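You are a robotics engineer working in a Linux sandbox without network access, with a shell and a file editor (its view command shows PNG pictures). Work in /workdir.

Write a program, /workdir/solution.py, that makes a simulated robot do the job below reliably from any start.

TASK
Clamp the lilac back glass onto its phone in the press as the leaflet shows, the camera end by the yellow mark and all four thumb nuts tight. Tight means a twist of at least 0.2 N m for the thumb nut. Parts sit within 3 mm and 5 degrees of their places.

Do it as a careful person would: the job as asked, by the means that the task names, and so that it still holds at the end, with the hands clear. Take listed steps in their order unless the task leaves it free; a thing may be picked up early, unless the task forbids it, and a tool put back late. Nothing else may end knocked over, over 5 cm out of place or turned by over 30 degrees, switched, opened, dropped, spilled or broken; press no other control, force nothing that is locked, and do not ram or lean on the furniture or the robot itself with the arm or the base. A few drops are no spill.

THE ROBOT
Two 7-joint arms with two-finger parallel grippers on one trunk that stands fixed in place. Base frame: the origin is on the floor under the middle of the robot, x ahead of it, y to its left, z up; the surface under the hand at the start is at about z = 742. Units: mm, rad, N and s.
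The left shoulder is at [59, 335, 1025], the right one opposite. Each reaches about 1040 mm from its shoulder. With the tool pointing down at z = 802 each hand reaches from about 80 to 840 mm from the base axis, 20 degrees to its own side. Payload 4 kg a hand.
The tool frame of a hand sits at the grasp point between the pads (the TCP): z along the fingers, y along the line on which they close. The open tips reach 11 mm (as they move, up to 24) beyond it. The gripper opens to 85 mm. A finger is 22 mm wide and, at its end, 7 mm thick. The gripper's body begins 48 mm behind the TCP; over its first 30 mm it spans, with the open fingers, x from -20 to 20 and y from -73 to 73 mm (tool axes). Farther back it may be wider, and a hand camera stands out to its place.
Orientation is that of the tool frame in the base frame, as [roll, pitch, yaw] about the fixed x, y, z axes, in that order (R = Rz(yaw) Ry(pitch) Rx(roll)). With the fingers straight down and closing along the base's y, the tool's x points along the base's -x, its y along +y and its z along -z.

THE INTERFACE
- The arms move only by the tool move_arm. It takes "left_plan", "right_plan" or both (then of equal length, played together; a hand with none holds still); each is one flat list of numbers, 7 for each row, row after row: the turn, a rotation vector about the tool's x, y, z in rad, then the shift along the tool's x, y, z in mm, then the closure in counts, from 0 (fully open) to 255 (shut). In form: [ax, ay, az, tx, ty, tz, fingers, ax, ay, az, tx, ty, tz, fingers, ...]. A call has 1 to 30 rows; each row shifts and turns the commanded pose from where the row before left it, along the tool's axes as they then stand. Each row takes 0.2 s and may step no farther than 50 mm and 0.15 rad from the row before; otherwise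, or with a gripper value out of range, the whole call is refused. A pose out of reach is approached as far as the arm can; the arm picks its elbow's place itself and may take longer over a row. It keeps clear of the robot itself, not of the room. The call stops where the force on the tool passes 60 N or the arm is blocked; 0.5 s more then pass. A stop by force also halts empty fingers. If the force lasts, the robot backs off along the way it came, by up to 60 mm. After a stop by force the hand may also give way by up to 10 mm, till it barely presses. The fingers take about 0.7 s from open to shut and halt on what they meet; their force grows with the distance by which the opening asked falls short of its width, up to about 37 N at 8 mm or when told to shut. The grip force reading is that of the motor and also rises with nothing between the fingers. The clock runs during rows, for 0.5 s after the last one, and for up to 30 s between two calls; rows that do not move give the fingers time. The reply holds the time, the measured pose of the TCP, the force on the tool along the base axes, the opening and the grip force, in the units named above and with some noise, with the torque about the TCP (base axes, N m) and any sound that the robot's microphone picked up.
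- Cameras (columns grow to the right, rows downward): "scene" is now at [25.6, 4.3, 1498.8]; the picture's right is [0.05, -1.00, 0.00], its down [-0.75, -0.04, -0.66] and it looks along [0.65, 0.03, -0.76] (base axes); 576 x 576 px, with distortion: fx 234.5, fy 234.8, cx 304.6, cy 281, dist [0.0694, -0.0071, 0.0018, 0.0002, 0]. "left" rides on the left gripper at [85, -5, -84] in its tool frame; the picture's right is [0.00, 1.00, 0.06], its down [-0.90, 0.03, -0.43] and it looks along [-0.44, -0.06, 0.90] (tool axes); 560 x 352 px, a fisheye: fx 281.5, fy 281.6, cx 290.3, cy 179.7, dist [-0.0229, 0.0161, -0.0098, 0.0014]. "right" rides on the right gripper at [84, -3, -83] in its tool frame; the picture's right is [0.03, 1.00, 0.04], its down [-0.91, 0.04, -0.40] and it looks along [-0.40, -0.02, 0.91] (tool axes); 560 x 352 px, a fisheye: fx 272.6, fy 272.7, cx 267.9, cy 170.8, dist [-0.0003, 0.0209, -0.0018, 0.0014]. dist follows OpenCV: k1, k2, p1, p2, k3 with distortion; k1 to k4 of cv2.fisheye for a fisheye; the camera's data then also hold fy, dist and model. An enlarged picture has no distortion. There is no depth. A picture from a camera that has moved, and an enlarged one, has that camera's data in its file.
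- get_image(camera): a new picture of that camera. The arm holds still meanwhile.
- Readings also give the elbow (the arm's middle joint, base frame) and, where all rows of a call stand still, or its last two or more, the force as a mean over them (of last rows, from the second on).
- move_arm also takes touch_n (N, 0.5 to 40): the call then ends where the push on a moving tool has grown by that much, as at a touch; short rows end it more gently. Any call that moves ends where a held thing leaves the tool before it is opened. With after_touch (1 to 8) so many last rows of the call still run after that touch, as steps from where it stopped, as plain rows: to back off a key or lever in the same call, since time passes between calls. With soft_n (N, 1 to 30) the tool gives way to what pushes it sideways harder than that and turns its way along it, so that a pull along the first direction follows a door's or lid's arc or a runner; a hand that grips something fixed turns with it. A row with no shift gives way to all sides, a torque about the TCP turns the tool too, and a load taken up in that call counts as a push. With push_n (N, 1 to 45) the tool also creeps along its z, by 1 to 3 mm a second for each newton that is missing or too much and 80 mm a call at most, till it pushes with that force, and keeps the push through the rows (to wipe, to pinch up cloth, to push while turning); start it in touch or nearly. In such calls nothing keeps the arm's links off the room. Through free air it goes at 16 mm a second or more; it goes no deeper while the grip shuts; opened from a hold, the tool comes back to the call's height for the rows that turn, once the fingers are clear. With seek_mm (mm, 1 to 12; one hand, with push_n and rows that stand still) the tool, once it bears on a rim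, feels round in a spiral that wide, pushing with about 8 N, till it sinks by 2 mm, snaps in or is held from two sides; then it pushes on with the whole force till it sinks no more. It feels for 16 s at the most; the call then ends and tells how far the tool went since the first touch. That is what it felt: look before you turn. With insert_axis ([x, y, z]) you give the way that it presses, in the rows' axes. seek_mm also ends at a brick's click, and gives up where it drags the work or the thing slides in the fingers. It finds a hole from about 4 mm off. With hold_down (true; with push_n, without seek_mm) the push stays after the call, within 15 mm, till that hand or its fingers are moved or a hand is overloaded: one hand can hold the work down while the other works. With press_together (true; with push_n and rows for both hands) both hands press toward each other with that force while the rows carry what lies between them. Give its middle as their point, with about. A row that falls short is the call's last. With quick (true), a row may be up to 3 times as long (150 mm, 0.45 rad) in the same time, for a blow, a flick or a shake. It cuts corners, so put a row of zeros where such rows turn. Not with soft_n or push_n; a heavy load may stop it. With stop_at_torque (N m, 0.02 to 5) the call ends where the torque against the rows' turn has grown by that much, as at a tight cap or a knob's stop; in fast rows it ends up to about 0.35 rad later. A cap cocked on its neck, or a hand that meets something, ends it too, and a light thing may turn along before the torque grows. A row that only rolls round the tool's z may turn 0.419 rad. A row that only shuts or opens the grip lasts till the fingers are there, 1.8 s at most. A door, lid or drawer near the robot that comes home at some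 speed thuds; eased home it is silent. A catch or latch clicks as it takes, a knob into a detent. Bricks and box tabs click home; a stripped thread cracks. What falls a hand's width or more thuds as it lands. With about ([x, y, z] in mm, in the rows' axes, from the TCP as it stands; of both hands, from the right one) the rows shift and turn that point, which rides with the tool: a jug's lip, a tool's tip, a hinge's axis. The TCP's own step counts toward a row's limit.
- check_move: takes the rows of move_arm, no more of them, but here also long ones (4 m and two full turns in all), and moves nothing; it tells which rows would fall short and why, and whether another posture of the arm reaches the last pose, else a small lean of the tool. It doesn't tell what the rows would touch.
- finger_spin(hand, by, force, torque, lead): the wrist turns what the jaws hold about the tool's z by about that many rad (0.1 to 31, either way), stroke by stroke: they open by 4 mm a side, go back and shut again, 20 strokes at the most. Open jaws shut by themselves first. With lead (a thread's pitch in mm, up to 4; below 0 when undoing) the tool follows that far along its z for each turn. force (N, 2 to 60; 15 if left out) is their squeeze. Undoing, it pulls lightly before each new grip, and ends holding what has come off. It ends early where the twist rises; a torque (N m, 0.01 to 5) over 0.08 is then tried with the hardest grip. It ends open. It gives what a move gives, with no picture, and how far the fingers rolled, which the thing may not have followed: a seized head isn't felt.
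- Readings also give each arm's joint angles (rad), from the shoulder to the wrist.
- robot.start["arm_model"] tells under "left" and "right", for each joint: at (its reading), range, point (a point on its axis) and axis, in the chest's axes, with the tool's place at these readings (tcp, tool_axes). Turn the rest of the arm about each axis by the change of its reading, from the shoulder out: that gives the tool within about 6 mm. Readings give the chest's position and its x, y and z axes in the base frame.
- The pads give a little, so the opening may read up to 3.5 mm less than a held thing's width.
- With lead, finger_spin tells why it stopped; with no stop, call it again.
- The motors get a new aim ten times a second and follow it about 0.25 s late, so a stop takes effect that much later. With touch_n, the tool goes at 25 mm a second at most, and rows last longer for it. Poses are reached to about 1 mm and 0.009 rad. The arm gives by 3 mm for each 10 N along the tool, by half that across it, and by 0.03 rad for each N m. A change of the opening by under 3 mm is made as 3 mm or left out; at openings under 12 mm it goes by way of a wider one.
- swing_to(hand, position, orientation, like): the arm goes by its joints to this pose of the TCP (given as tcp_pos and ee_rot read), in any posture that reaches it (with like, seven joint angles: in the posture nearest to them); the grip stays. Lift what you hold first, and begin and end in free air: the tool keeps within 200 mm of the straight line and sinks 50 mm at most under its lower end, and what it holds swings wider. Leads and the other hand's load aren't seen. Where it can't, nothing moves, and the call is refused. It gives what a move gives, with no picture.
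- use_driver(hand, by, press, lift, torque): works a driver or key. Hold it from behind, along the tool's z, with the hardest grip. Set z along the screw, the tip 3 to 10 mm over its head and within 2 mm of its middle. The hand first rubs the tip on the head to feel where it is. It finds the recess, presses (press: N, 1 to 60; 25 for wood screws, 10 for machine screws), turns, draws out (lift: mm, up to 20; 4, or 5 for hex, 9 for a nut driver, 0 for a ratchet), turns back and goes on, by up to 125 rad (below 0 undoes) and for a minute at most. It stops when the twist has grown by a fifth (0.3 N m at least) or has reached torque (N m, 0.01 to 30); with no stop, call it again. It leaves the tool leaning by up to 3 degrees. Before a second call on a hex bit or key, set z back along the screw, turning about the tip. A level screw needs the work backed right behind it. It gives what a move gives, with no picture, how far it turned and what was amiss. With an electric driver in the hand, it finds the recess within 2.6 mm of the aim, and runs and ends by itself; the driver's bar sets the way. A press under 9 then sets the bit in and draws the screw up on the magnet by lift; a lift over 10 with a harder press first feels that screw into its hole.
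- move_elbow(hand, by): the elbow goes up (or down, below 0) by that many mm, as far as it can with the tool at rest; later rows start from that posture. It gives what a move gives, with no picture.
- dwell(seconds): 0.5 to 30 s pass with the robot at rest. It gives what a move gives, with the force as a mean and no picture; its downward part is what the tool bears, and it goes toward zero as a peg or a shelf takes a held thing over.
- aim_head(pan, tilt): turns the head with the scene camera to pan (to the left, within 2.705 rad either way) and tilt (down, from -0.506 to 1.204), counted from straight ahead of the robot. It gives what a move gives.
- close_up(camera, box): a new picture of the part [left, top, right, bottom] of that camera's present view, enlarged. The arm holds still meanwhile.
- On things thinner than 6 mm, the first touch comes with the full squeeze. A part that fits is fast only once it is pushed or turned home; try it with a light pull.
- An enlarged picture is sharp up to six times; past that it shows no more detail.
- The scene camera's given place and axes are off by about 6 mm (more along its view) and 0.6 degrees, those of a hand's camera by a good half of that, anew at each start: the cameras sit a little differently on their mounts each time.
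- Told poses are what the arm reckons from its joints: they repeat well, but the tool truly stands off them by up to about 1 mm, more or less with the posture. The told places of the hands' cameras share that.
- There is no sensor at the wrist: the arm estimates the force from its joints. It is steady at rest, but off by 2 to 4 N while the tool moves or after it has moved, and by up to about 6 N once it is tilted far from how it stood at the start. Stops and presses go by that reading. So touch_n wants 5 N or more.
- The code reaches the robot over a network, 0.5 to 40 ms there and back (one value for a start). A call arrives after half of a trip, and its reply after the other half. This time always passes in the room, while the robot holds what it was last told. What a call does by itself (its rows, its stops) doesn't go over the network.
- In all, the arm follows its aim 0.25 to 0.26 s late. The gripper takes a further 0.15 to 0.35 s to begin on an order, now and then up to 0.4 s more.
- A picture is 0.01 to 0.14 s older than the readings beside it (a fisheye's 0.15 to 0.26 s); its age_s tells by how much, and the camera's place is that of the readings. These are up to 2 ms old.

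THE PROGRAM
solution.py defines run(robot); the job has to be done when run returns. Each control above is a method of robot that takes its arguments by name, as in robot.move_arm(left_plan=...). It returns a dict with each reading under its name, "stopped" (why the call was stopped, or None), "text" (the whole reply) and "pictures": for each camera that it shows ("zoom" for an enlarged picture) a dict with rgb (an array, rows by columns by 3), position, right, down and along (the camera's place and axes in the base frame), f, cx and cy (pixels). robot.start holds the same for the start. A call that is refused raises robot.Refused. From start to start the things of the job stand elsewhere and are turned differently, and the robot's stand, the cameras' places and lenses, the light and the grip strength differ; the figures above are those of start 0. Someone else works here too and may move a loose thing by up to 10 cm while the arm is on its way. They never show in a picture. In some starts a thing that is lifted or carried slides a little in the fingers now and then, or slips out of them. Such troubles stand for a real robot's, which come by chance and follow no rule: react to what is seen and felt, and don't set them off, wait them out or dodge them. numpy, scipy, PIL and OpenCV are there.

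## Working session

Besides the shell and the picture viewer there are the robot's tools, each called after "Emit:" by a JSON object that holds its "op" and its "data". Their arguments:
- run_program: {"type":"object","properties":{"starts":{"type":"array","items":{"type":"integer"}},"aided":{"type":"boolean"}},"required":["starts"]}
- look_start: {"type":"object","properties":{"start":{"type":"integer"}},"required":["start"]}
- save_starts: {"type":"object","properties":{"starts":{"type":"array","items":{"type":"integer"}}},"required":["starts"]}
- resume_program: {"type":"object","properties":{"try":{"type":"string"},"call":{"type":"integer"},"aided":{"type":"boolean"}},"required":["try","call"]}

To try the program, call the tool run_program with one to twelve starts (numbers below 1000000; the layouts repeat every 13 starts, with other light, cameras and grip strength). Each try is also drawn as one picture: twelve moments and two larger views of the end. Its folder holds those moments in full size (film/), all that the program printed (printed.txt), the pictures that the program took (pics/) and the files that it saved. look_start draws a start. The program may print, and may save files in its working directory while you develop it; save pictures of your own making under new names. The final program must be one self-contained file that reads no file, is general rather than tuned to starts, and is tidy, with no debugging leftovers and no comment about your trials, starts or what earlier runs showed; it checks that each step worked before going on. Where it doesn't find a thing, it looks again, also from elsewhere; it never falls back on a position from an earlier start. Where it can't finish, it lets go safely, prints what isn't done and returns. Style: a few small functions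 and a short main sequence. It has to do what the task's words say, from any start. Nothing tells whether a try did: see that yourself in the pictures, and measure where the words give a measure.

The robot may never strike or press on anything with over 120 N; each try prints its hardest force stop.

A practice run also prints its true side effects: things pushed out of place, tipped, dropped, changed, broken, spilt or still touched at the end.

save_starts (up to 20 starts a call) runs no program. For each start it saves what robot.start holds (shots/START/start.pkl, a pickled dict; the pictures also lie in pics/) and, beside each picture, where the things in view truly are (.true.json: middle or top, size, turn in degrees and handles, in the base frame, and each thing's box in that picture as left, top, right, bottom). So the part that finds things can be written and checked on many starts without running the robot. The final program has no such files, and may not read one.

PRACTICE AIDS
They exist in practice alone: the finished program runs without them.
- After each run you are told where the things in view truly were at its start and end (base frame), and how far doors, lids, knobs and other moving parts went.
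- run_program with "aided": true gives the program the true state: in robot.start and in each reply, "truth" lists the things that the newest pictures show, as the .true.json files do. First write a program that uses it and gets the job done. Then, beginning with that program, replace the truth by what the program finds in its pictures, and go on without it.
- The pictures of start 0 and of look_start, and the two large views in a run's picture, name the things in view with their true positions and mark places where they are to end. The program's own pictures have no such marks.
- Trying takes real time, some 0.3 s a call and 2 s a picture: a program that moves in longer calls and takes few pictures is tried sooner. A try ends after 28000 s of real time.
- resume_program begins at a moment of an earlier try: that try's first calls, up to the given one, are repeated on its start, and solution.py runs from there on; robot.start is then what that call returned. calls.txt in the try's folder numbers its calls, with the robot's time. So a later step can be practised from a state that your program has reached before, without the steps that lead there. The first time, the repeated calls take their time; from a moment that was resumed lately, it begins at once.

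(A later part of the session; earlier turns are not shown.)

```bash
cd /workdir/dev; ls -la; cat mk.sh; cat p1_head.py; cat p2_parts.py
```

```text
total 124
drwxr-xr-x 2 agent agent 4096 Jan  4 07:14 .
drwxr-xr-x 9 agent agent 4096 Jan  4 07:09 ..
-rw-r--r-- 1 agent agent 1454 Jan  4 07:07 cal1.py
-rw-r--r-- 1 agent agent  864 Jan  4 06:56 e1.py
-rw-r--r-- 1 agent agent 1529 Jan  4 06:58 e2.py
-rw-r--r-- 1 agent agent 1171 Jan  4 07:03 e3.py
-rw-r--r-- 1 agent agent  419 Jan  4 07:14 e4.py
-rw-r--r-- 1 agent agent  220 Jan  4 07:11 e5.py
-rw-r--r-- 1 agent agent  339 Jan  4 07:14 ed.py
-rw-r--r-- 1 agent agent 4209 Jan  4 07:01 geo1.py
-rw-r--r-- 1 agent agent 3493 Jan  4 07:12 harness.py
-rw-r--r-- 1 agent agent 1884 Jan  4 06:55 layouts.py
-rw-r--r-- 1 agent agent 2992 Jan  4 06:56 lib0.py
-rwxr-xr-x 1 agent agent  176 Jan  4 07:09 mk.sh
-rw-r--r-- 1 agent agent  631 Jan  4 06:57 mont.py
-rw-r--r-- 1 agent agent 1901 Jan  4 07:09 p1_head.py
-rw-r--r-- 1 agent agent 4495 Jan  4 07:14 p2_parts.py
-rw-r--r-- 1 agent agent 9533 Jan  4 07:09 p3_vision.py
-rw-r--r-- 1 agent agent 7243 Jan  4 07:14 p4_hand.py
-rw-r--r-- 1 agent agent 6171 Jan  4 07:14 p5_job.py
-rw-r--r-- 1 agent agent 8898 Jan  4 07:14 p6_pick.py
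-rw-r--r-- 1 agent agent 1218 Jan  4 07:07 vis.py
-rw-r--r-- 1 agent agent  344 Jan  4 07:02 x0.npy
#!/bin/bash
cd /workdir/dev
if [ -n "$1" ]; then cat p[0-9]_*.py harness.py $1 > ../solution.py; else cat p[0-9]_*.py > ../solution.py; fi
python3 -m py_compile ../solution.py
"""Clamps the back glass onto its phone in the press, in the order of the leaflet.

Poses are 4 x 4 matrices in the base frame, in mm. A part's frame lies in the middle of its
underside, with x along its length, toward the camera end or the yellow mark.
"""
from dataclasses import dataclass, field

import cv2
import numpy as np
from scipy.optimize import least_squares
from scipy.spatial.transform import Rotation

inv, norm = np.linalg.inv, np.linalg.norm


class Retry(Exception):
    """This attempt at a step has failed, and another may work."""


class GiveUp(Exception):
    """The job can't be finished."""


# ---------------------------------------------------------------- geometry

def shift(x=0.0, y=0.0, z=0.0):
    pose = np.eye(4)
    pose[:3, 3] = x, y, z
    return pose


def turn(x=0.0, y=0.0, z=0.0):
    """The turn by a rotation vector, in degrees."""
    pose = np.eye(4)
    pose[:3, :3] = cv2.Rodrigues(np.radians([x, y, z]))[0]
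    return pose


def nudge(six):
    return shift(*six[:3]) @ turn(*six[3:6])


def rotvec(pose):
    return Rotation.from_matrix(pose[:3, :3]).as_rotvec(degrees=True)


def apply(pose, points):
    return np.asarray(points, float) @ pose[:3, :3].T + pose[:3, 3]


def bearing(vector):
    return np.degrees(np.arctan2(vector[1], vector[0]))


def yaw_of(pose):
    return bearing(pose[:3, 0])


def apart(pose, other):
    """The level distance between two poses."""
    return norm(pose[:2, 3] - other[:2, 3])


def lean(pose):
    return np.degrees(np.arccos(min(1.0, abs(pose[2, 2]))))


def wrap(angle, period=360):
    return (angle + period / 2) % period - period / 2


def upright(place, yaw):
    return shift(*place[:3]) @ turn(z=yaw)


def tool_pose(place, yaw, tilt=0.0):
    """Fingers down and the camera toward yaw; with a tilt the fingertips point that way too."""
    return upright(place, yaw) @ turn(y=-tilt) @ turn(x=180)


# ---------------------------------------------------------------- the parts

def rim(length, width, corner, z, at=(0, 0), wall=0.0, bright=0, hole=False, pitch=3.0):
    """Edge points of a rounded rectangle. A row holds the place, the direction off the face, the
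    height of the wall beneath, and +1 or -1 if the face is surely brighter or darker."""
    corners = np.array([[1, 1], [-1, 1], [-1, -1], [1, -1], [1, 1]]) * (np.array([length, width]) / 2 - corner)
    rows = []
    for side in range(4):
        steps = max(4, int(corner * 1.6 / pitch)) if corner else 0
        for angle in (side + (np.arange(steps) + 0.5) / max(steps, 1)) * np.pi / 2:
            out = np.array([np.cos(angle), np.sin(angle)])
            rows.append([*(corners[side] + corner * out), *out])
        out = np.array([[0, 1], [-1, 0], [0, -1], [1, 0]][side])
        run = corners[side + 1] - corners[side]
        steps = int(norm(run) / pitch)
        rows += [[*(corners[side] + corner * out + run * (k + 0.5) / steps), *out] for k in range(steps)]
    sign = -1 if hole else 1
    return np.array([[x + at[0], y + at[1], z, sign * u, sign * v, 0, wall, bright] for x, y, u, v in rows])


def disc(diameter, z, at=(0, 0), **how):
    return rim(diameter, diameter, diameter / 2, z, at, pitch=1.5, **how)


def mark(corners, z):
    """Edge points of a bright polygon whose corners run anticlockwise."""
    rows = []
    for a, b in zip(np.array(corners), np.roll(corners, -1, axis=0)):
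        u, v = (b - a) / norm(b - a)
        rows += [[*(a + (b - a) * s), z, v, -u, 0, 0, 1] for s in np.linspace(0.12, 0.88, 16)]
    return np.array(rows)


@dataclass(eq=False)
class Kind:
    name: str
    size: tuple         # length, width and height of the body
    period: int         # the turn after which it looks the same; 0 if it is round
    patch: tuple        # x, y and radius of a ring on its face that shows its colour
    colour: tuple       # range of hue in degrees, of saturation, and of brightness against the scene
    edges: np.ndarray


STUDS = [(80, 42), (-80, -42), (80, -42), (-80, 42)]
SIDE_PINS = [(x, y) for x in (30, -45) for y in (33, -33)]
END_PINS = [(x, y) for x in (72, -72) for y in (14, -14)]
BED, STUD_TOP, END_PIN_TOP, KNOB_TOP, KNOB_WIDTH, RACK_HEIGHT, MAT = 16, 60.3, 28, 44, 30, 14, 2

PRESS = Kind("press base", (190, 110, BED), 360, (48, 47.5, 2.5), (20, 70, 0.35, 1, 0.7, 9), np.vstack(
    [rim(190, 110, 6, BED - 0.5, wall=BED - 0.5, pitch=5), mark([(48, 38), (60.2, 52.3), (35.8, 52.3)], BED)]
    + [disc(4, STUD_TOP, at) for at in STUDS] + [disc(3.5, 32, at, bright=1) for at in SIDE_PINS]
    + [disc(2.5, END_PIN_TOP, at, bright=1) for at in END_PINS]))
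STOP = Kind("end stop", (48, 18, 16), 180, (0, 0, 6), (190, 255, 0.25, 1, 0.3, 9), np.vstack(
    [rim(48, 18, 0, 16, wall=16, pitch=1.5)]
    + [disc(5.9, 16, (x, 0), hole=True, bright=1) for x in (14, -14)]))
PAD = Kind("plain pad", (124, 58, 5), 180, (0, 0, 22), (-30, 22, 0.4, 1, 0.4, 9), rim(124, 58, 3, 5, wall=5))
PHONE = Kind("phone", (124, 58, 8), 360, (-6, 0, 14), (-10, 45, 0.25, 1, 0.4, 9), np.vstack(
    [rim(124, 58, 7, 7, wall=6), rim(113, 47, 3, 8.2), disc(38, 8.2, (-6, 0)),
     disc(18, 8.2, (-6, 0), bright=-1), rim(25, 17, 4, 10, (43, -12))]))
GLASS = Kind("back glass", (124, 58, 1), 360, (0, 0, 22), (235, 335, 0.1, 0.7, 0.4, 9), np.vstack(
    [rim(124, 58, 7, 1, wall=1), rim(28, 20, 4, 1, (43, -12), wall=1, hole=True, pitch=2)]))
WINDOW_PAD = Kind("windowed pad", (124, 58, 5), 360, (0, 0, 22), (22, 60, 0.45, 1, 0.6, 9), np.vstack(
    [rim(124, 58, 3, 5, wall=5), rim(28, 20, 4, 5, (43, -12), wall=5, hole=True, pitch=2)]))
PLATE = Kind("pressure plate", (186, 106, 8), 180, (0, 0, 45), (-180, 180, 0, 0.4, 0.4, 9), np.vstack(
    [rim(186, 106, 0, 8, wall=8, pitch=4)] + [disc(7.3, 8, at, hole=True) for at in STUDS]))
SPACER = Kind("spacer", (16, 16, 10), 0, (0, 0, 5.7), (-180, 180, 0, 0.42, 1.0, 9), np.vstack(
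    [disc(16, 10, wall=10), disc(6.9, 10, hole=True)]))
NUT = Kind("thumb nut", (26, 26, 14), 0, (0, 0, 8), (25, 65, 0.3, 1, 0.5, 9), np.vstack(
    [disc(25.6, 14, wall=14), disc(5.4, 14, bright=-1)]))

# How each part is held: its width between the fingers, the height of the fingertips over its
# underside, and by how much the opening asked falls short of the width.
GRIPS = {STOP: (18, 3, 8), PAD: (58, 0.8, 4), PHONE: (58, 1.2, 8), GLASS: (58, -2, 3), WINDOW_PAD: (58, 0.8, 4),
         PLATE: (KNOB_WIDTH, 22, 30), SPACER: (16, 2, 8), NUT: (26, 2, 8)}
```

```bash
cd /workdir/dev; cat p3_vision.py
```

```text
# ---------------------------------------------------------------- seeing

def sample(image, pixels):
    pixels = pixels.astype(np.float32)
    return cv2.remap(image, pixels[..., 0], pixels[..., 1], cv2.INTER_LINEAR, borderMode=cv2.BORDER_REPLICATE)


def body(kind, pose, grow=0.0):
    """A part as a box: the pose of its middle and its half sizes."""
    return pose @ shift(z=kind.size[2] / 2), np.array(kind.size) / 2 + grow


def camera_pose(picture):
    pose = shift(*picture["position"])
    pose[:3, :3] = np.transpose([picture[axis] for axis in ("right", "down", "along")])
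    return pose


class View:
    """A picture without distortion, with its camera's corrected pose and the boxes that block its sight."""

    def __init__(self, picture, correction, boxes):
        self.rgb = np.asarray(picture["rgb"], np.float32)
        self.pose = camera_pose(picture) @ correction
        self.eye, self.f, self.centre = self.pose[:3, 3], picture["f"], np.array([picture["cx"], picture["cy"]])
        self.boxes = boxes

    def project(self, points):
        local = (points - self.eye) @ self.pose[:3, :3]
        return local[..., :2] / np.maximum(local[..., 2:], 1) * self.f + self.centre

    def sees(self, points):
        pixels = self.project(points)
        seen = ((pixels > 4) & (pixels < np.array(self.rgb.shape[1::-1]) - 5)).all(axis=-1)
        for pose, half in self.boxes:
            eye = apply(inv(pose), self.eye)
            ray = apply(inv(pose), points) - eye + 1e-9
            near, far = (-half - eye) / ray, (half - eye) / ray
            enter, leave = np.minimum(near, far).max(axis=-1), np.maximum(near, far).min(axis=-1)
            seen &= (enter > leave) | (enter > 1) | (leave < 0)
        return seen


def visible_edges(kind, pose, view):
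    """The edges in sight. Where a wall shows, its foot is the outline, and its top counts if well apart."""
    edges = kind.edges
    tops, feet = apply(pose, edges[:, :3]), edges.copy()
    feet[:, 2] -= edges[:, 6]
    shows = (edges[:, 6] > 0) & (np.sum((edges[:, 3:6] @ pose[:3, :3].T) * (view.eye - tops), axis=1) > 0)
    pixels, normals, _ = edge_pixels(edges, pose, view)
    clear = np.abs(np.sum((view.project(apply(pose, feet[:, :3])) - pixels) * normals, axis=1)) > 5
    feet[:, 7] = 0
    edges = np.vstack([edges[~shows | clear], feet[shows]])
    weights = np.r_[np.where(shows, 0.6, 1.0)[~shows | clear], np.full(shows.sum(), 0.3)]
    seen = view.sees(apply(pose, edges[:, :3]))
    return edges[seen], weights[seen]


def edge_pixels(edges, pose, view):
    """The pixels of edge points, the normals there, and the pixels per mm."""
    points = apply(pose, edges[:, :3])
    pixels = view.project(points)
    along = view.project(apply(pose, edges[:, :3] + np.cross([0, 0, 0.1], edges[:, 3:6]))) - pixels
    normals = along[:, ::-1] * [-1, 1] / (norm(along, axis=1, keepdims=True) + 1e-9)
    return pixels, normals, view.f / np.maximum((points - view.eye) @ view.pose[:3, 2], 1)


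def match_edges(kind, pose, view, reach):
    """Looks up to reach mm across each edge for a step in colour. Gives the edges, the pixels of the
    steps, their normals in mm per pixel, and weights that are 0 where there is no step."""
    edges, weights = visible_edges(kind, pose, view)
    if not len(edges):
        return edges, np.zeros((0, 2)), np.zeros((0, 2)), weights
    pixels, normals, scale = edge_pixels(edges, pose, view)
    span = np.maximum(reach * scale, 1.5)[:, None]
    offsets = np.arange(-np.ceil(span.max()) - 2, np.ceil(span.max()) + 2.1, 0.5)
    line = pixels[:, None] + offsets[:, None] * normals[:, None]
    aside = normals[:, None, ::-1] * [-1, 1]
    profile = sum(sample(view.rgb, line + k * aside) for k in (-0.8, 0, 0.8)) / 3
    slope = (profile[:, :-4] + profile[:, 1:-3] - profile[:, 3:-1] - profile[:, 4:]) / 3
    grey = slope.mean(axis=2)
    step = np.hypot(grey, 1.5 * norm(slope - grey[..., None], axis=2)) * (grey * edges[:, 7:] >= 0)
    before, here, after, offsets = step[:, :-2], step[:, 1:-1], step[:, 2:], offsets[3:-3]
    peaks = (here >= before) & (here > after) & (np.abs(offsets) <= span) & (here > 3)
    score = peaks * np.sqrt(here) * np.exp(-(offsets / span) ** 2)
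    best = np.arange(len(edges)), score.argmax(axis=1)
    fine = (before - after)[best] / np.minimum((before - 2 * here + after)[best], -1e-6) / 4
    found = pixels + (offsets[best[1]] + np.clip(fine, -0.25, 0.25))[:, None] * normals
    return edges, found, normals / scale[:, None], weights * peaks[best] * np.minimum(here[best] / 12, 1)


def misses(match, pose, view):
    """How far each edge lies from the step that was found for it, in mm."""
    edges, found, normals, _ = match
    return np.sum((view.project(apply(pose, edges[:, :3])) - found) * normals, axis=1)


def agreement(kind, pose, view):
    """The share of the edges in sight that the picture shows where this pose has them."""
    match, weights = match_edges(kind, pose, view, 1.0), visible_edges(kind, pose, view)[1]
    hits = (match[3] > 0) & (np.abs(misses(match, pose, view)) < np.maximum(0.4, 0.8 * norm(match[2], axis=1)))
    return weights[hits].sum() / max(weights.sum(), 0.15 * len(kind.edges))


def refine(kind, guess, view, spread, reaches=(2.5, 1.5, 1.0, 0.7, 0.7)):
    """The pose that fits the picture best, and how well it does. spread tells how far it is expected
    to be off the guess, in mm along the part's axes and in degrees about them."""
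    off = np.zeros(6)
    for reach in reaches:
        match, start = match_edges(kind, guess @ nudge(off * spread), view, reach), off
        error, *others = [misses(match, guess @ nudge((start + probe) * spread), view)
                          for probe in np.eye(7, 6, -1) * 1e-3]
        slopes = (np.transpose(others) - error[:, None]) / 1e-3
        for _ in range(8):
            left = error + slopes @ (off - start)
            weighted = slopes.T * match[3] / (1 + (left / (0.6 * reach)) ** 2) ** 2 / 0.25 ** 2
            off = off - np.linalg.solve(weighted @ slopes + np.eye(6), weighted @ left + off)
    pose = guess @ nudge(off * spread)
    return pose, agreement(kind, pose, view)


def colour_fits(kind, pose, view):
    x, y, radius = kind.patch
    ring = apply(pose, disc(2 * radius, kind.size[2], (x, y))[:, :3])
    ring = ring[view.sees(ring)]
    if not len(ring):
        return False
    hue, saturation, value = cv2.cvtColor(sample(view.rgb, view.project(ring)[None]), cv2.COLOR_RGB2HSV)[0].T
    low, high = np.reshape(kind.colour, (3, 2)).T
    seen = np.c_[(hue - low[0]) % 360 + low[0], saturation, value / np.median(view.rgb[::8, ::8].max(axis=2))]
    return np.mean(((seen >= low) & (seen <= high)).all(axis=1)) > 0.6


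def search(kind, view, place, radius):
    """Upright poses at the height of place and within radius of it where the picture has the part's
    outline and colour, the likeliest first."""
    top = kind.size[2]
    edges = kind.edges[np.abs(kind.edges[:, 2] - top) < 3]
    cell, arm = np.clip(kind.size[0] / 50, 0.7, 2.5), np.hypot(*kind.size[:2]) / 2
    half, extent = int(arm / cell) + 2, int((radius + arm) / cell)
    rows, columns = np.mgrid[-extent:extent + 1, -extent:extent + 1] * cell
    grid = np.stack([columns, rows, np.full(rows.shape, top)], axis=-1) + place[:3]
    blur = max(0.6, 0.5 * cell * view.f / norm(view.eye - place[:3]))
    flat = sample(cv2.GaussianBlur(view.rgb, (0, 0), blur), view.project(grid))
    flat = 2 * flat - flat.mean(axis=2, keepdims=True)
    slope = cv2.Sobel(flat, cv2.CV_32F, 1, 0) + 1j * cv2.Sobel(flat, cv2.CV_32F, 0, 1)
    lines = (slope ** 2).sum(axis=2) / ((np.abs(slope) ** 2).sum(axis=2) + 70 ** 2) * view.sees(grid)
    best, best_yaw = np.zeros(rows.shape, np.float32), np.zeros(rows.shape)
    for yaw in np.arange(0, kind.period or 1, np.degrees(1.5 * cell / arm)):
        spin = np.exp(1j * np.radians(yaw))
        at = (edges[:, 0] + 1j * edges[:, 1]) * spin / cell
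        stencil = np.zeros((2 * half + 1, 2 * half + 1), np.complex64)
        np.add.at(stencil, (np.rint(at.imag).astype(int) + half, np.rint(at.real).astype(int) + half),
                  ((edges[:, 3] + 1j * edges[:, 4]) * spin) ** 2 / len(edges))
        score = sum(cv2.filter2D(part(lines).astype(np.float32), -1, part(stencil).copy(),
                                 borderType=cv2.BORDER_CONSTANT) for part in (np.real, np.imag))
        best_yaw[score > best] = yaw
        best = np.maximum(best, score)
    peaks = (best == cv2.dilate(best, np.ones((9, 9)))) & (best > 0.3) & (np.hypot(rows, columns) <= radius)
    poses = [upright(grid[at] - [0, 0, top], best_yaw[at])
             for at in sorted(zip(*np.nonzero(peaks)), key=lambda at: -best[at])[:40]]
    return [pose for pose in poses if colour_fits(kind, pose, view)]


def detect(kind, view, place, radius, depth):
    """All such parts within radius of place and about depth of its height, the nearest first."""
    fits = []
    for rise in (0, -depth, depth) if depth > 8 else (0,):
        guesses = search(kind, view, place + [0, 0, rise], radius)[:3 if kind.size[0] > 100 else 8]
        fits += [refine(kind, guess, view, (8, 8, depth, 0, 0, 5 * bool(kind.period)), (4, 2.5, 1.5, 1, 0.7))
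                 for guess in guesses]
    found = []
    for pose, score in sorted(fits, key=lambda fit: -fit[1]):
        if score > 0.6 and all(apart(pose, other) > kind.size[1] * 0.8 for other in found):
            found.append(pose)
    return sorted(found, key=lambda pose: apart(pose, shift(*place)))
```

```bash
cd /workdir/dev; cat p4_hand.py p5_job.py
```

```text
# ---------------------------------------------------------------- a hand

SHOULDER, ARM_SPAN, WRIST_TO_TCP = np.array([59.0, 335.0, 1025.0]), 731, 309.5
FINGER_WIDTH, FULL_OPENING = 22, 85.3


def tip_depth(opening):
    """How far the fingertips, which swing on links, reach beyond the TCP."""
    return np.sqrt(57.5 ** 2 - (opening / 2 - 5.5) ** 2) - 33


def tips_at(place, yaw, opening, tilt=0.0):
    """The tool pose that has the lowest edge of the fingertips at the height of place."""
    corner = FINGER_WIDTH / 2 * abs(np.sin(np.radians(tilt)))
    return shift(z=corner) @ tool_pose(place, yaw, tilt) @ shift(z=-tip_depth(opening))


def follow(paths, **options):
    """Runs one or both hands through their poses, a row each. Gives why it was stopped, or None."""
    for first in range(0, max(map(len, paths.values())), 30):
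        plans = {}
        for hand, poses in paths.items():
            batch = [hand.aim] + poses[first:first + 30]
            steps, hand.aim = [inv(a) @ b for a, b in zip(batch, batch[1:])], batch[-1]
            plans[f"{hand.side}_plan"] = [float(x) for step in steps
                                          for x in (*np.radians(rotvec(step)), *step[:3, 3], hand.closure)]
        reply = hand.robot.move_arm(**plans, **options)
        for hand in paths:
            hand.read(reply)
            if reply["stopped"] or "push_n" in options or "out of reach" in reply["text"]:
                hand.aim = hand.pose
        if reply["stopped"]:
            return reply["stopped"]
    return None


class Hand:
    """One arm with its gripper and camera. pose is where the tool is, aim where it is told to be."""

    def __init__(self, robot, side):
        self.robot, self.side = robot, side
        self.sign = 1 if side == "left" else -1
        self.shoulder = SHOULDER * [1, self.sign, 1]
        self.read(robot.start)
        self.aim, self.closure = self.pose, 0
        lens = robot.start["pictures"][side]
        self.lens = lens["f"], np.array([lens["cx"], lens["cy"]]), np.array(lens["rgb"].shape[1::-1])
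        self.mount, self.correction = inv(self.pose) @ camera_pose(lens), np.eye(4)

    def read(self, reply):
        self.pose = shift(*reply[f"{self.side}_tcp_pos"])
        self.pose[:3, :3] = Rotation.from_euler("xyz", reply[f"{self.side}_ee_rot"]).as_matrix()
        self.opening, self.twist = reply[f"{self.side}_grip_width"], reply[f"{self.side}_torque"][2]
        self.wrist = -self.sign * np.degrees(reply[f"{self.side}_joint angles"][6])
        return reply

    def outward(self, place):
        return bearing(place[:2] - self.shoulder[:2])

    def roll(self, pose):
        """About how far the wrist is rolled from the middle of its range at this pose, in degrees."""
        return wrap(yaw_of(pose) - self.outward(pose[:, 3]))

    def reaches(self, pose):
        return norm(apply(pose, [0, 0, -WRIST_TO_TCP]) - self.shoulder) < ARM_SPAN and abs(self.roll(pose)) < 160

    def path(self, goals, step):
        """Poses along straight lines through the goals, turning the way round that the wrist allows."""
        poses, roll = [self.aim], self.wrist + wrap(self.roll(self.aim) - self.wrist)
        for goal in goals:
            start = poses[-1]
            spin = wrap(yaw_of(goal) - yaw_of(start))
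            roll += spin + self.outward(start[:, 3]) - self.outward(goal[:, 3])
            if abs(roll) > 180 and abs(spin) > 10:
                spin, roll = spin + wrap(roll) - roll, wrap(roll)
            slant = inv(upright(start[:, 3], yaw_of(start))) @ start
            swing = rotvec(inv(upright(goal[:, 3], yaw_of(goal)) @ slant) @ goal)
            way = goal[:3, 3] - start[:3, 3]
            count = int(np.ceil(max(norm(way) / step, (abs(spin) + norm(swing)) / 8.4) - 1e-6))
            poses += [upright(start[:3, 3] + way * s, yaw_of(start) + spin * s) @ slant @ turn(*swing * s)
                      for s in np.arange(1, count + 1) / max(count, 1)]
        return poses[1:] or [goals[-1]]

    def move(self, *goals, step=45.0, rest=0, **options):
        return follow({self: self.path(goals, step) + [goals[-1]] * rest}, **options)

    def go(self, *goals, step=45.0):
        """Moves through free air, and makes up for what the arm ends off the last goal."""
        for _ in range(3):
            stopped = self.move(*goals, step=step, rest=1)
            if stopped:
                raise Retry(stopped)
            goals = goals[-1:]
            off = np.r_[self.pose[:3, 3] - self.aim[:3, 3], rotvec(self.pose @ inv(self.aim))]
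            drift = off - np.clip(off, *np.outer([-1, 1], [0.5] * 3 + [0.3] * 3))
            drift += np.clip(drift, -0.25, 0.25)
            self.aim = shift(*self.aim[:3, 3]) @ nudge(drift) @ shift(*-self.aim[:3, 3]) @ self.aim
            if np.abs(drift).max() < 0.5:
                return
        if np.abs(drift).max() > 3:
            self.aim = self.pose
            raise Retry(f"the {self.side} arm falls short")

    def travel(self, goal, floor, step=45.0):
        """Goes up, across and down, with the TCP no lower than floor on the way across."""
        over = [shift(z=max(0.0, floor - pose[2, 3])) @ pose for pose in (self.aim, goal)]
        self.go(*over, goal, step=step)

    def open(self, opening):
        closure = int(np.clip(round((FULL_OPENING - opening) * 3), 0, 255))
        if closure != self.closure:
            self.closure = closure
            follow({self: [self.aim]})

    def park(self):
        home = tool_pose((480, 400 * self.sign, 990), -15 * self.sign)
        if norm(self.aim[:3, 3] - home[:3, 3]) > 20:
            self.move(shift(z=max(0.0, 900 - self.aim[2, 3])) @ self.aim, home)

    def boxes(self):
        """The gripper as boxes: the fingers, their links and the palm."""
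        half, tip = self.opening / 2, tip_depth(self.opening)
        blocks = [((0, side * (half + out), tip - back), size) for side in (1, -1)
                  for out, back, size in ((6, 19, (12, 7, 20)), (12, 62, (17, 19, 26)))]
        return [(self.pose @ shift(*at), np.array(size)) for at, size in blocks + [((0, 0, -70), (20, 73, 24))]]

    def look(self, place, radius, boxes=()):
        """An enlarged picture of the ball of this radius about place."""
        f, centre, size = self.lens
        ray = apply(inv(self.pose @ self.mount @ self.correction), place[:3])
        middle = centre + f * np.arctan2(norm(ray[:2]), ray[2]) * ray[:2] / (norm(ray[:2]) + 1e-9)
        half = np.clip(f * np.arctan2(radius, norm(ray)), size[0] / 12, size / 2)
        middle = np.clip(middle, half, size - half)
        reply = self.robot.close_up(camera=self.side, box=[int(x) for x in (*(middle - half), *(middle + half))])
        return View(reply["pictures"]["zoom"], self.correction, self.boxes() + list(boxes))

    def viewpoint(self, place, distance, yaw=None):
        """A tool pose from which the camera looks at place, leaning no more than the reach asks for."""
        yaw = self.outward(place) if yaw is None else yaw
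        for tilt in range(0, 65, 5):
            pose = tool_pose(place, yaw, tilt) @ shift(*-apply(self.mount, [0, 0, distance]))
            if self.reaches(shift(15) @ pose):
                break
        return pose


# ---------------------------------------------------------------- the job

TABLE_GUESS = 742
WORK_SPOT = (495, 0)     # both arms reach the whole press here with the fingers straight down
LOOKOUTS = [(760, 190), (740, -150), (520, 170), (520, -170), (700, 20), (740, 380), (740, -360)]
LOOSE = (STOP, PAD, PHONE, GLASS, WINDOW_PAD, PLATE, SPACER, NUT)
FLAT = (PAD, PHONE, GLASS, WINDOW_PAD)
HOVER = 70


@dataclass(eq=False)
class Thing:
    kind: Kind
    pose: np.ndarray


@dataclass
class Job:
    hands: list
    press: np.ndarray = None                        # where the press base is
    home: np.ndarray = None                         # where it stood at first
    loose: list = field(default_factory=list)       # things on the bench
    fitted: list = field(default_factory=list)      # things in the press, in its frame
    vacated: list = field(default_factory=list)     # poses from which large things were taken

    def floor(self):
        """The height above which the way is free."""
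        return TABLE_GUESS + 120 if self.press is None else self.press[2, 3] + 92

    def stack(self):
        return [body(thing.kind, self.press @ thing.pose, 0.5) for thing in self.fitted]

    def use(self, hand):
        for other in self.hands:
            if other is not hand:
                other.park()
        return hand

    def nearest_hand(self, place):
        return min(self.hands, key=lambda hand: norm(hand.shoulder[:2] - place[:2]))


def look_at(job, hand, place, distance, radius, yaw=None):
    job.use(hand).travel(hand.viewpoint(place, distance, yaw), job.floor() + 25)
    hand.open(FULL_OPENING)
    return hand.look(place, radius)


def find_press(job, places):
    for x, y in places:
        place = np.array([x, y, TABLE_GUESS if job.press is None else job.press[2, 3]], float)
        view = look_at(job, job.nearest_hand(place), place, 380, 260)
        found = detect(PRESS, view, place, 230, 14)
        if found:
            job.press = found[0]
            return
    raise GiveUp("the press base is nowhere to be seen")


def touch_bed(job, hand):
    """Feels for the bed of the empty press with the fingertips and gives the height of the press."""
    pose = tips_at(apply(job.press, [0, 0, BED]), -90 * hand.sign, 20)
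    hand.open(20)
    hand.travel(shift(z=25) @ pose, job.floor() + 10)
    for _ in range(6):
        hand.move(shift(z=-25) @ pose, step=4, touch_n=6)
        touched = hand.pose[2, 3]
        hand.move(shift(z=-1.5) @ hand.aim)
        if touched - hand.pose[2, 3] < 0.6:
            height = job.press[2, 3] + hand.pose[2, 3] - pose[2, 3]
            hand.move(shift(z=80) @ pose)
            return height
    raise GiveUp("the bed of the press can't be felt")


def calibrate(job, hand):
    """Corrects the pose of the hand's camera, so that the press is seen at one place from all sides,
    and at the height at which the fingers feel it."""
    sights = []
    for yaw in (0, 90, -90, -170):
        view = look_at(job, hand, apply(job.press, [0, 0, BED]), 220, 125, yaw * hand.sign)
        for pose in detect(PRESS, view, job.press[:3, 3], 30, 12)[:1]:
            pose = refine(PRESS, pose, view, (3, 3, 3, 1, 1, 1), (1.5, 1, 0.7, 0.7))[0]
            sights.append((view.pose @ inv(hand.correction), inv(view.pose) @ pose))
            job.press = upright(pose[:, 3], yaw_of(pose))
    if len(sights) < 3:
        raise Retry("the press base isn't where it was")
    job.press[2, 3] = touch_bed(job, hand)

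    def errors(x):
        press = job.press @ upright((x[6], x[7], 0), x[8])
        offs = [inv(press) @ told @ nudge(x) @ seen for told, seen in sights]
        return np.concatenate([np.r_[off[:3, 3] / 0.4, rotvec(off) / 0.12] for off in offs]
                              + [x[:6] / [3, 3, 8, 0.3, 0.3, 0.3]])

    best = least_squares(errors, np.zeros(9))
    if np.abs(best.fun).max() > 8:
        raise Retry("the views of the press base disagree")
    hand.correction = nudge(best.x)
    job.press = job.press @ upright((*best.x[6:8], 0), best.x[8])


def draw_press(job):
    """Takes the empty press by its two nearest studs and slides it to the work spot."""
    centre, yaw = job.press[:3, 3], wrap(yaw_of(job.press) + 90, 180)
    holds = {hand: tips_at((-STUDS[0][1], STUDS[0][0] * hand.sign, BED + 21), 90 * hand.sign, 6, -8)
             for hand in job.hands}
    for hand in sorted(job.hands, key=lambda hand: apart(hand.aim, job.press)):
        start = upright(centre, yaw) @ holds[hand]
        hand.travel(shift(z=50) @ start, job.floor() + 25)
        hand.open(26)
        if hand.move(start, step=5, touch_n=9):
            hand.move(shift(z=4) @ hand.aim)
    for hand in job.hands:
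        hand.open(0)
    way = np.r_[WORK_SPOT - centre[:2], 0]
    shares = np.linspace(0, 1, 3 + int(norm(way) / 8))[1:]
    follow({hand: [upright(centre + way * [s, s * s, 0], yaw * (1 - s * s)) @ hold for s in shares]
            for hand, hold in holds.items()})
    for hand in job.hands:
        hand.open(26)
    follow({hand: [shift(z=z) @ hand.aim for z in (30, 60, 90)] for hand in job.hands})


def set_up(job):
    """Finds the press, draws it within easy reach of both arms and calibrates their cameras on it."""
    find_press(job, LOOKOUTS[4:5] + LOOKOUTS)
    job.home = job.press
    for _ in range(3):
        if norm(job.press[:2, 3] - WORK_SPOT) > 22:
            draw_press(job)
            find_press(job, [WORK_SPOT] + LOOKOUTS)
    for hand in sorted(job.hands, key=lambda hand: apart(hand.aim, job.press)):
        calibrate(job, hand)
    job.home[2, 3] = job.press[2, 3] + MAT


def survey(job, lookouts):
    """Notes the loose things that lie round each lookout."""
    for x, y in lookouts:
        place = np.array([x, y, job.home[2, 3]])
        view = look_at(job, job.nearest_hand(place), place, 350, 220)
        for kind in LOOSE:
            rise = RACK_HEIGHT / 2 * (kind in FLAT)
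            for pose in detect(kind, view, place + [0, 0, rise], 260, 1 + rise):
                job.loose = [thing for thing in job.loose if thing.kind is not kind or apart(thing.pose, pose) > 14]
                job.loose.append(Thing(kind, pose))
```

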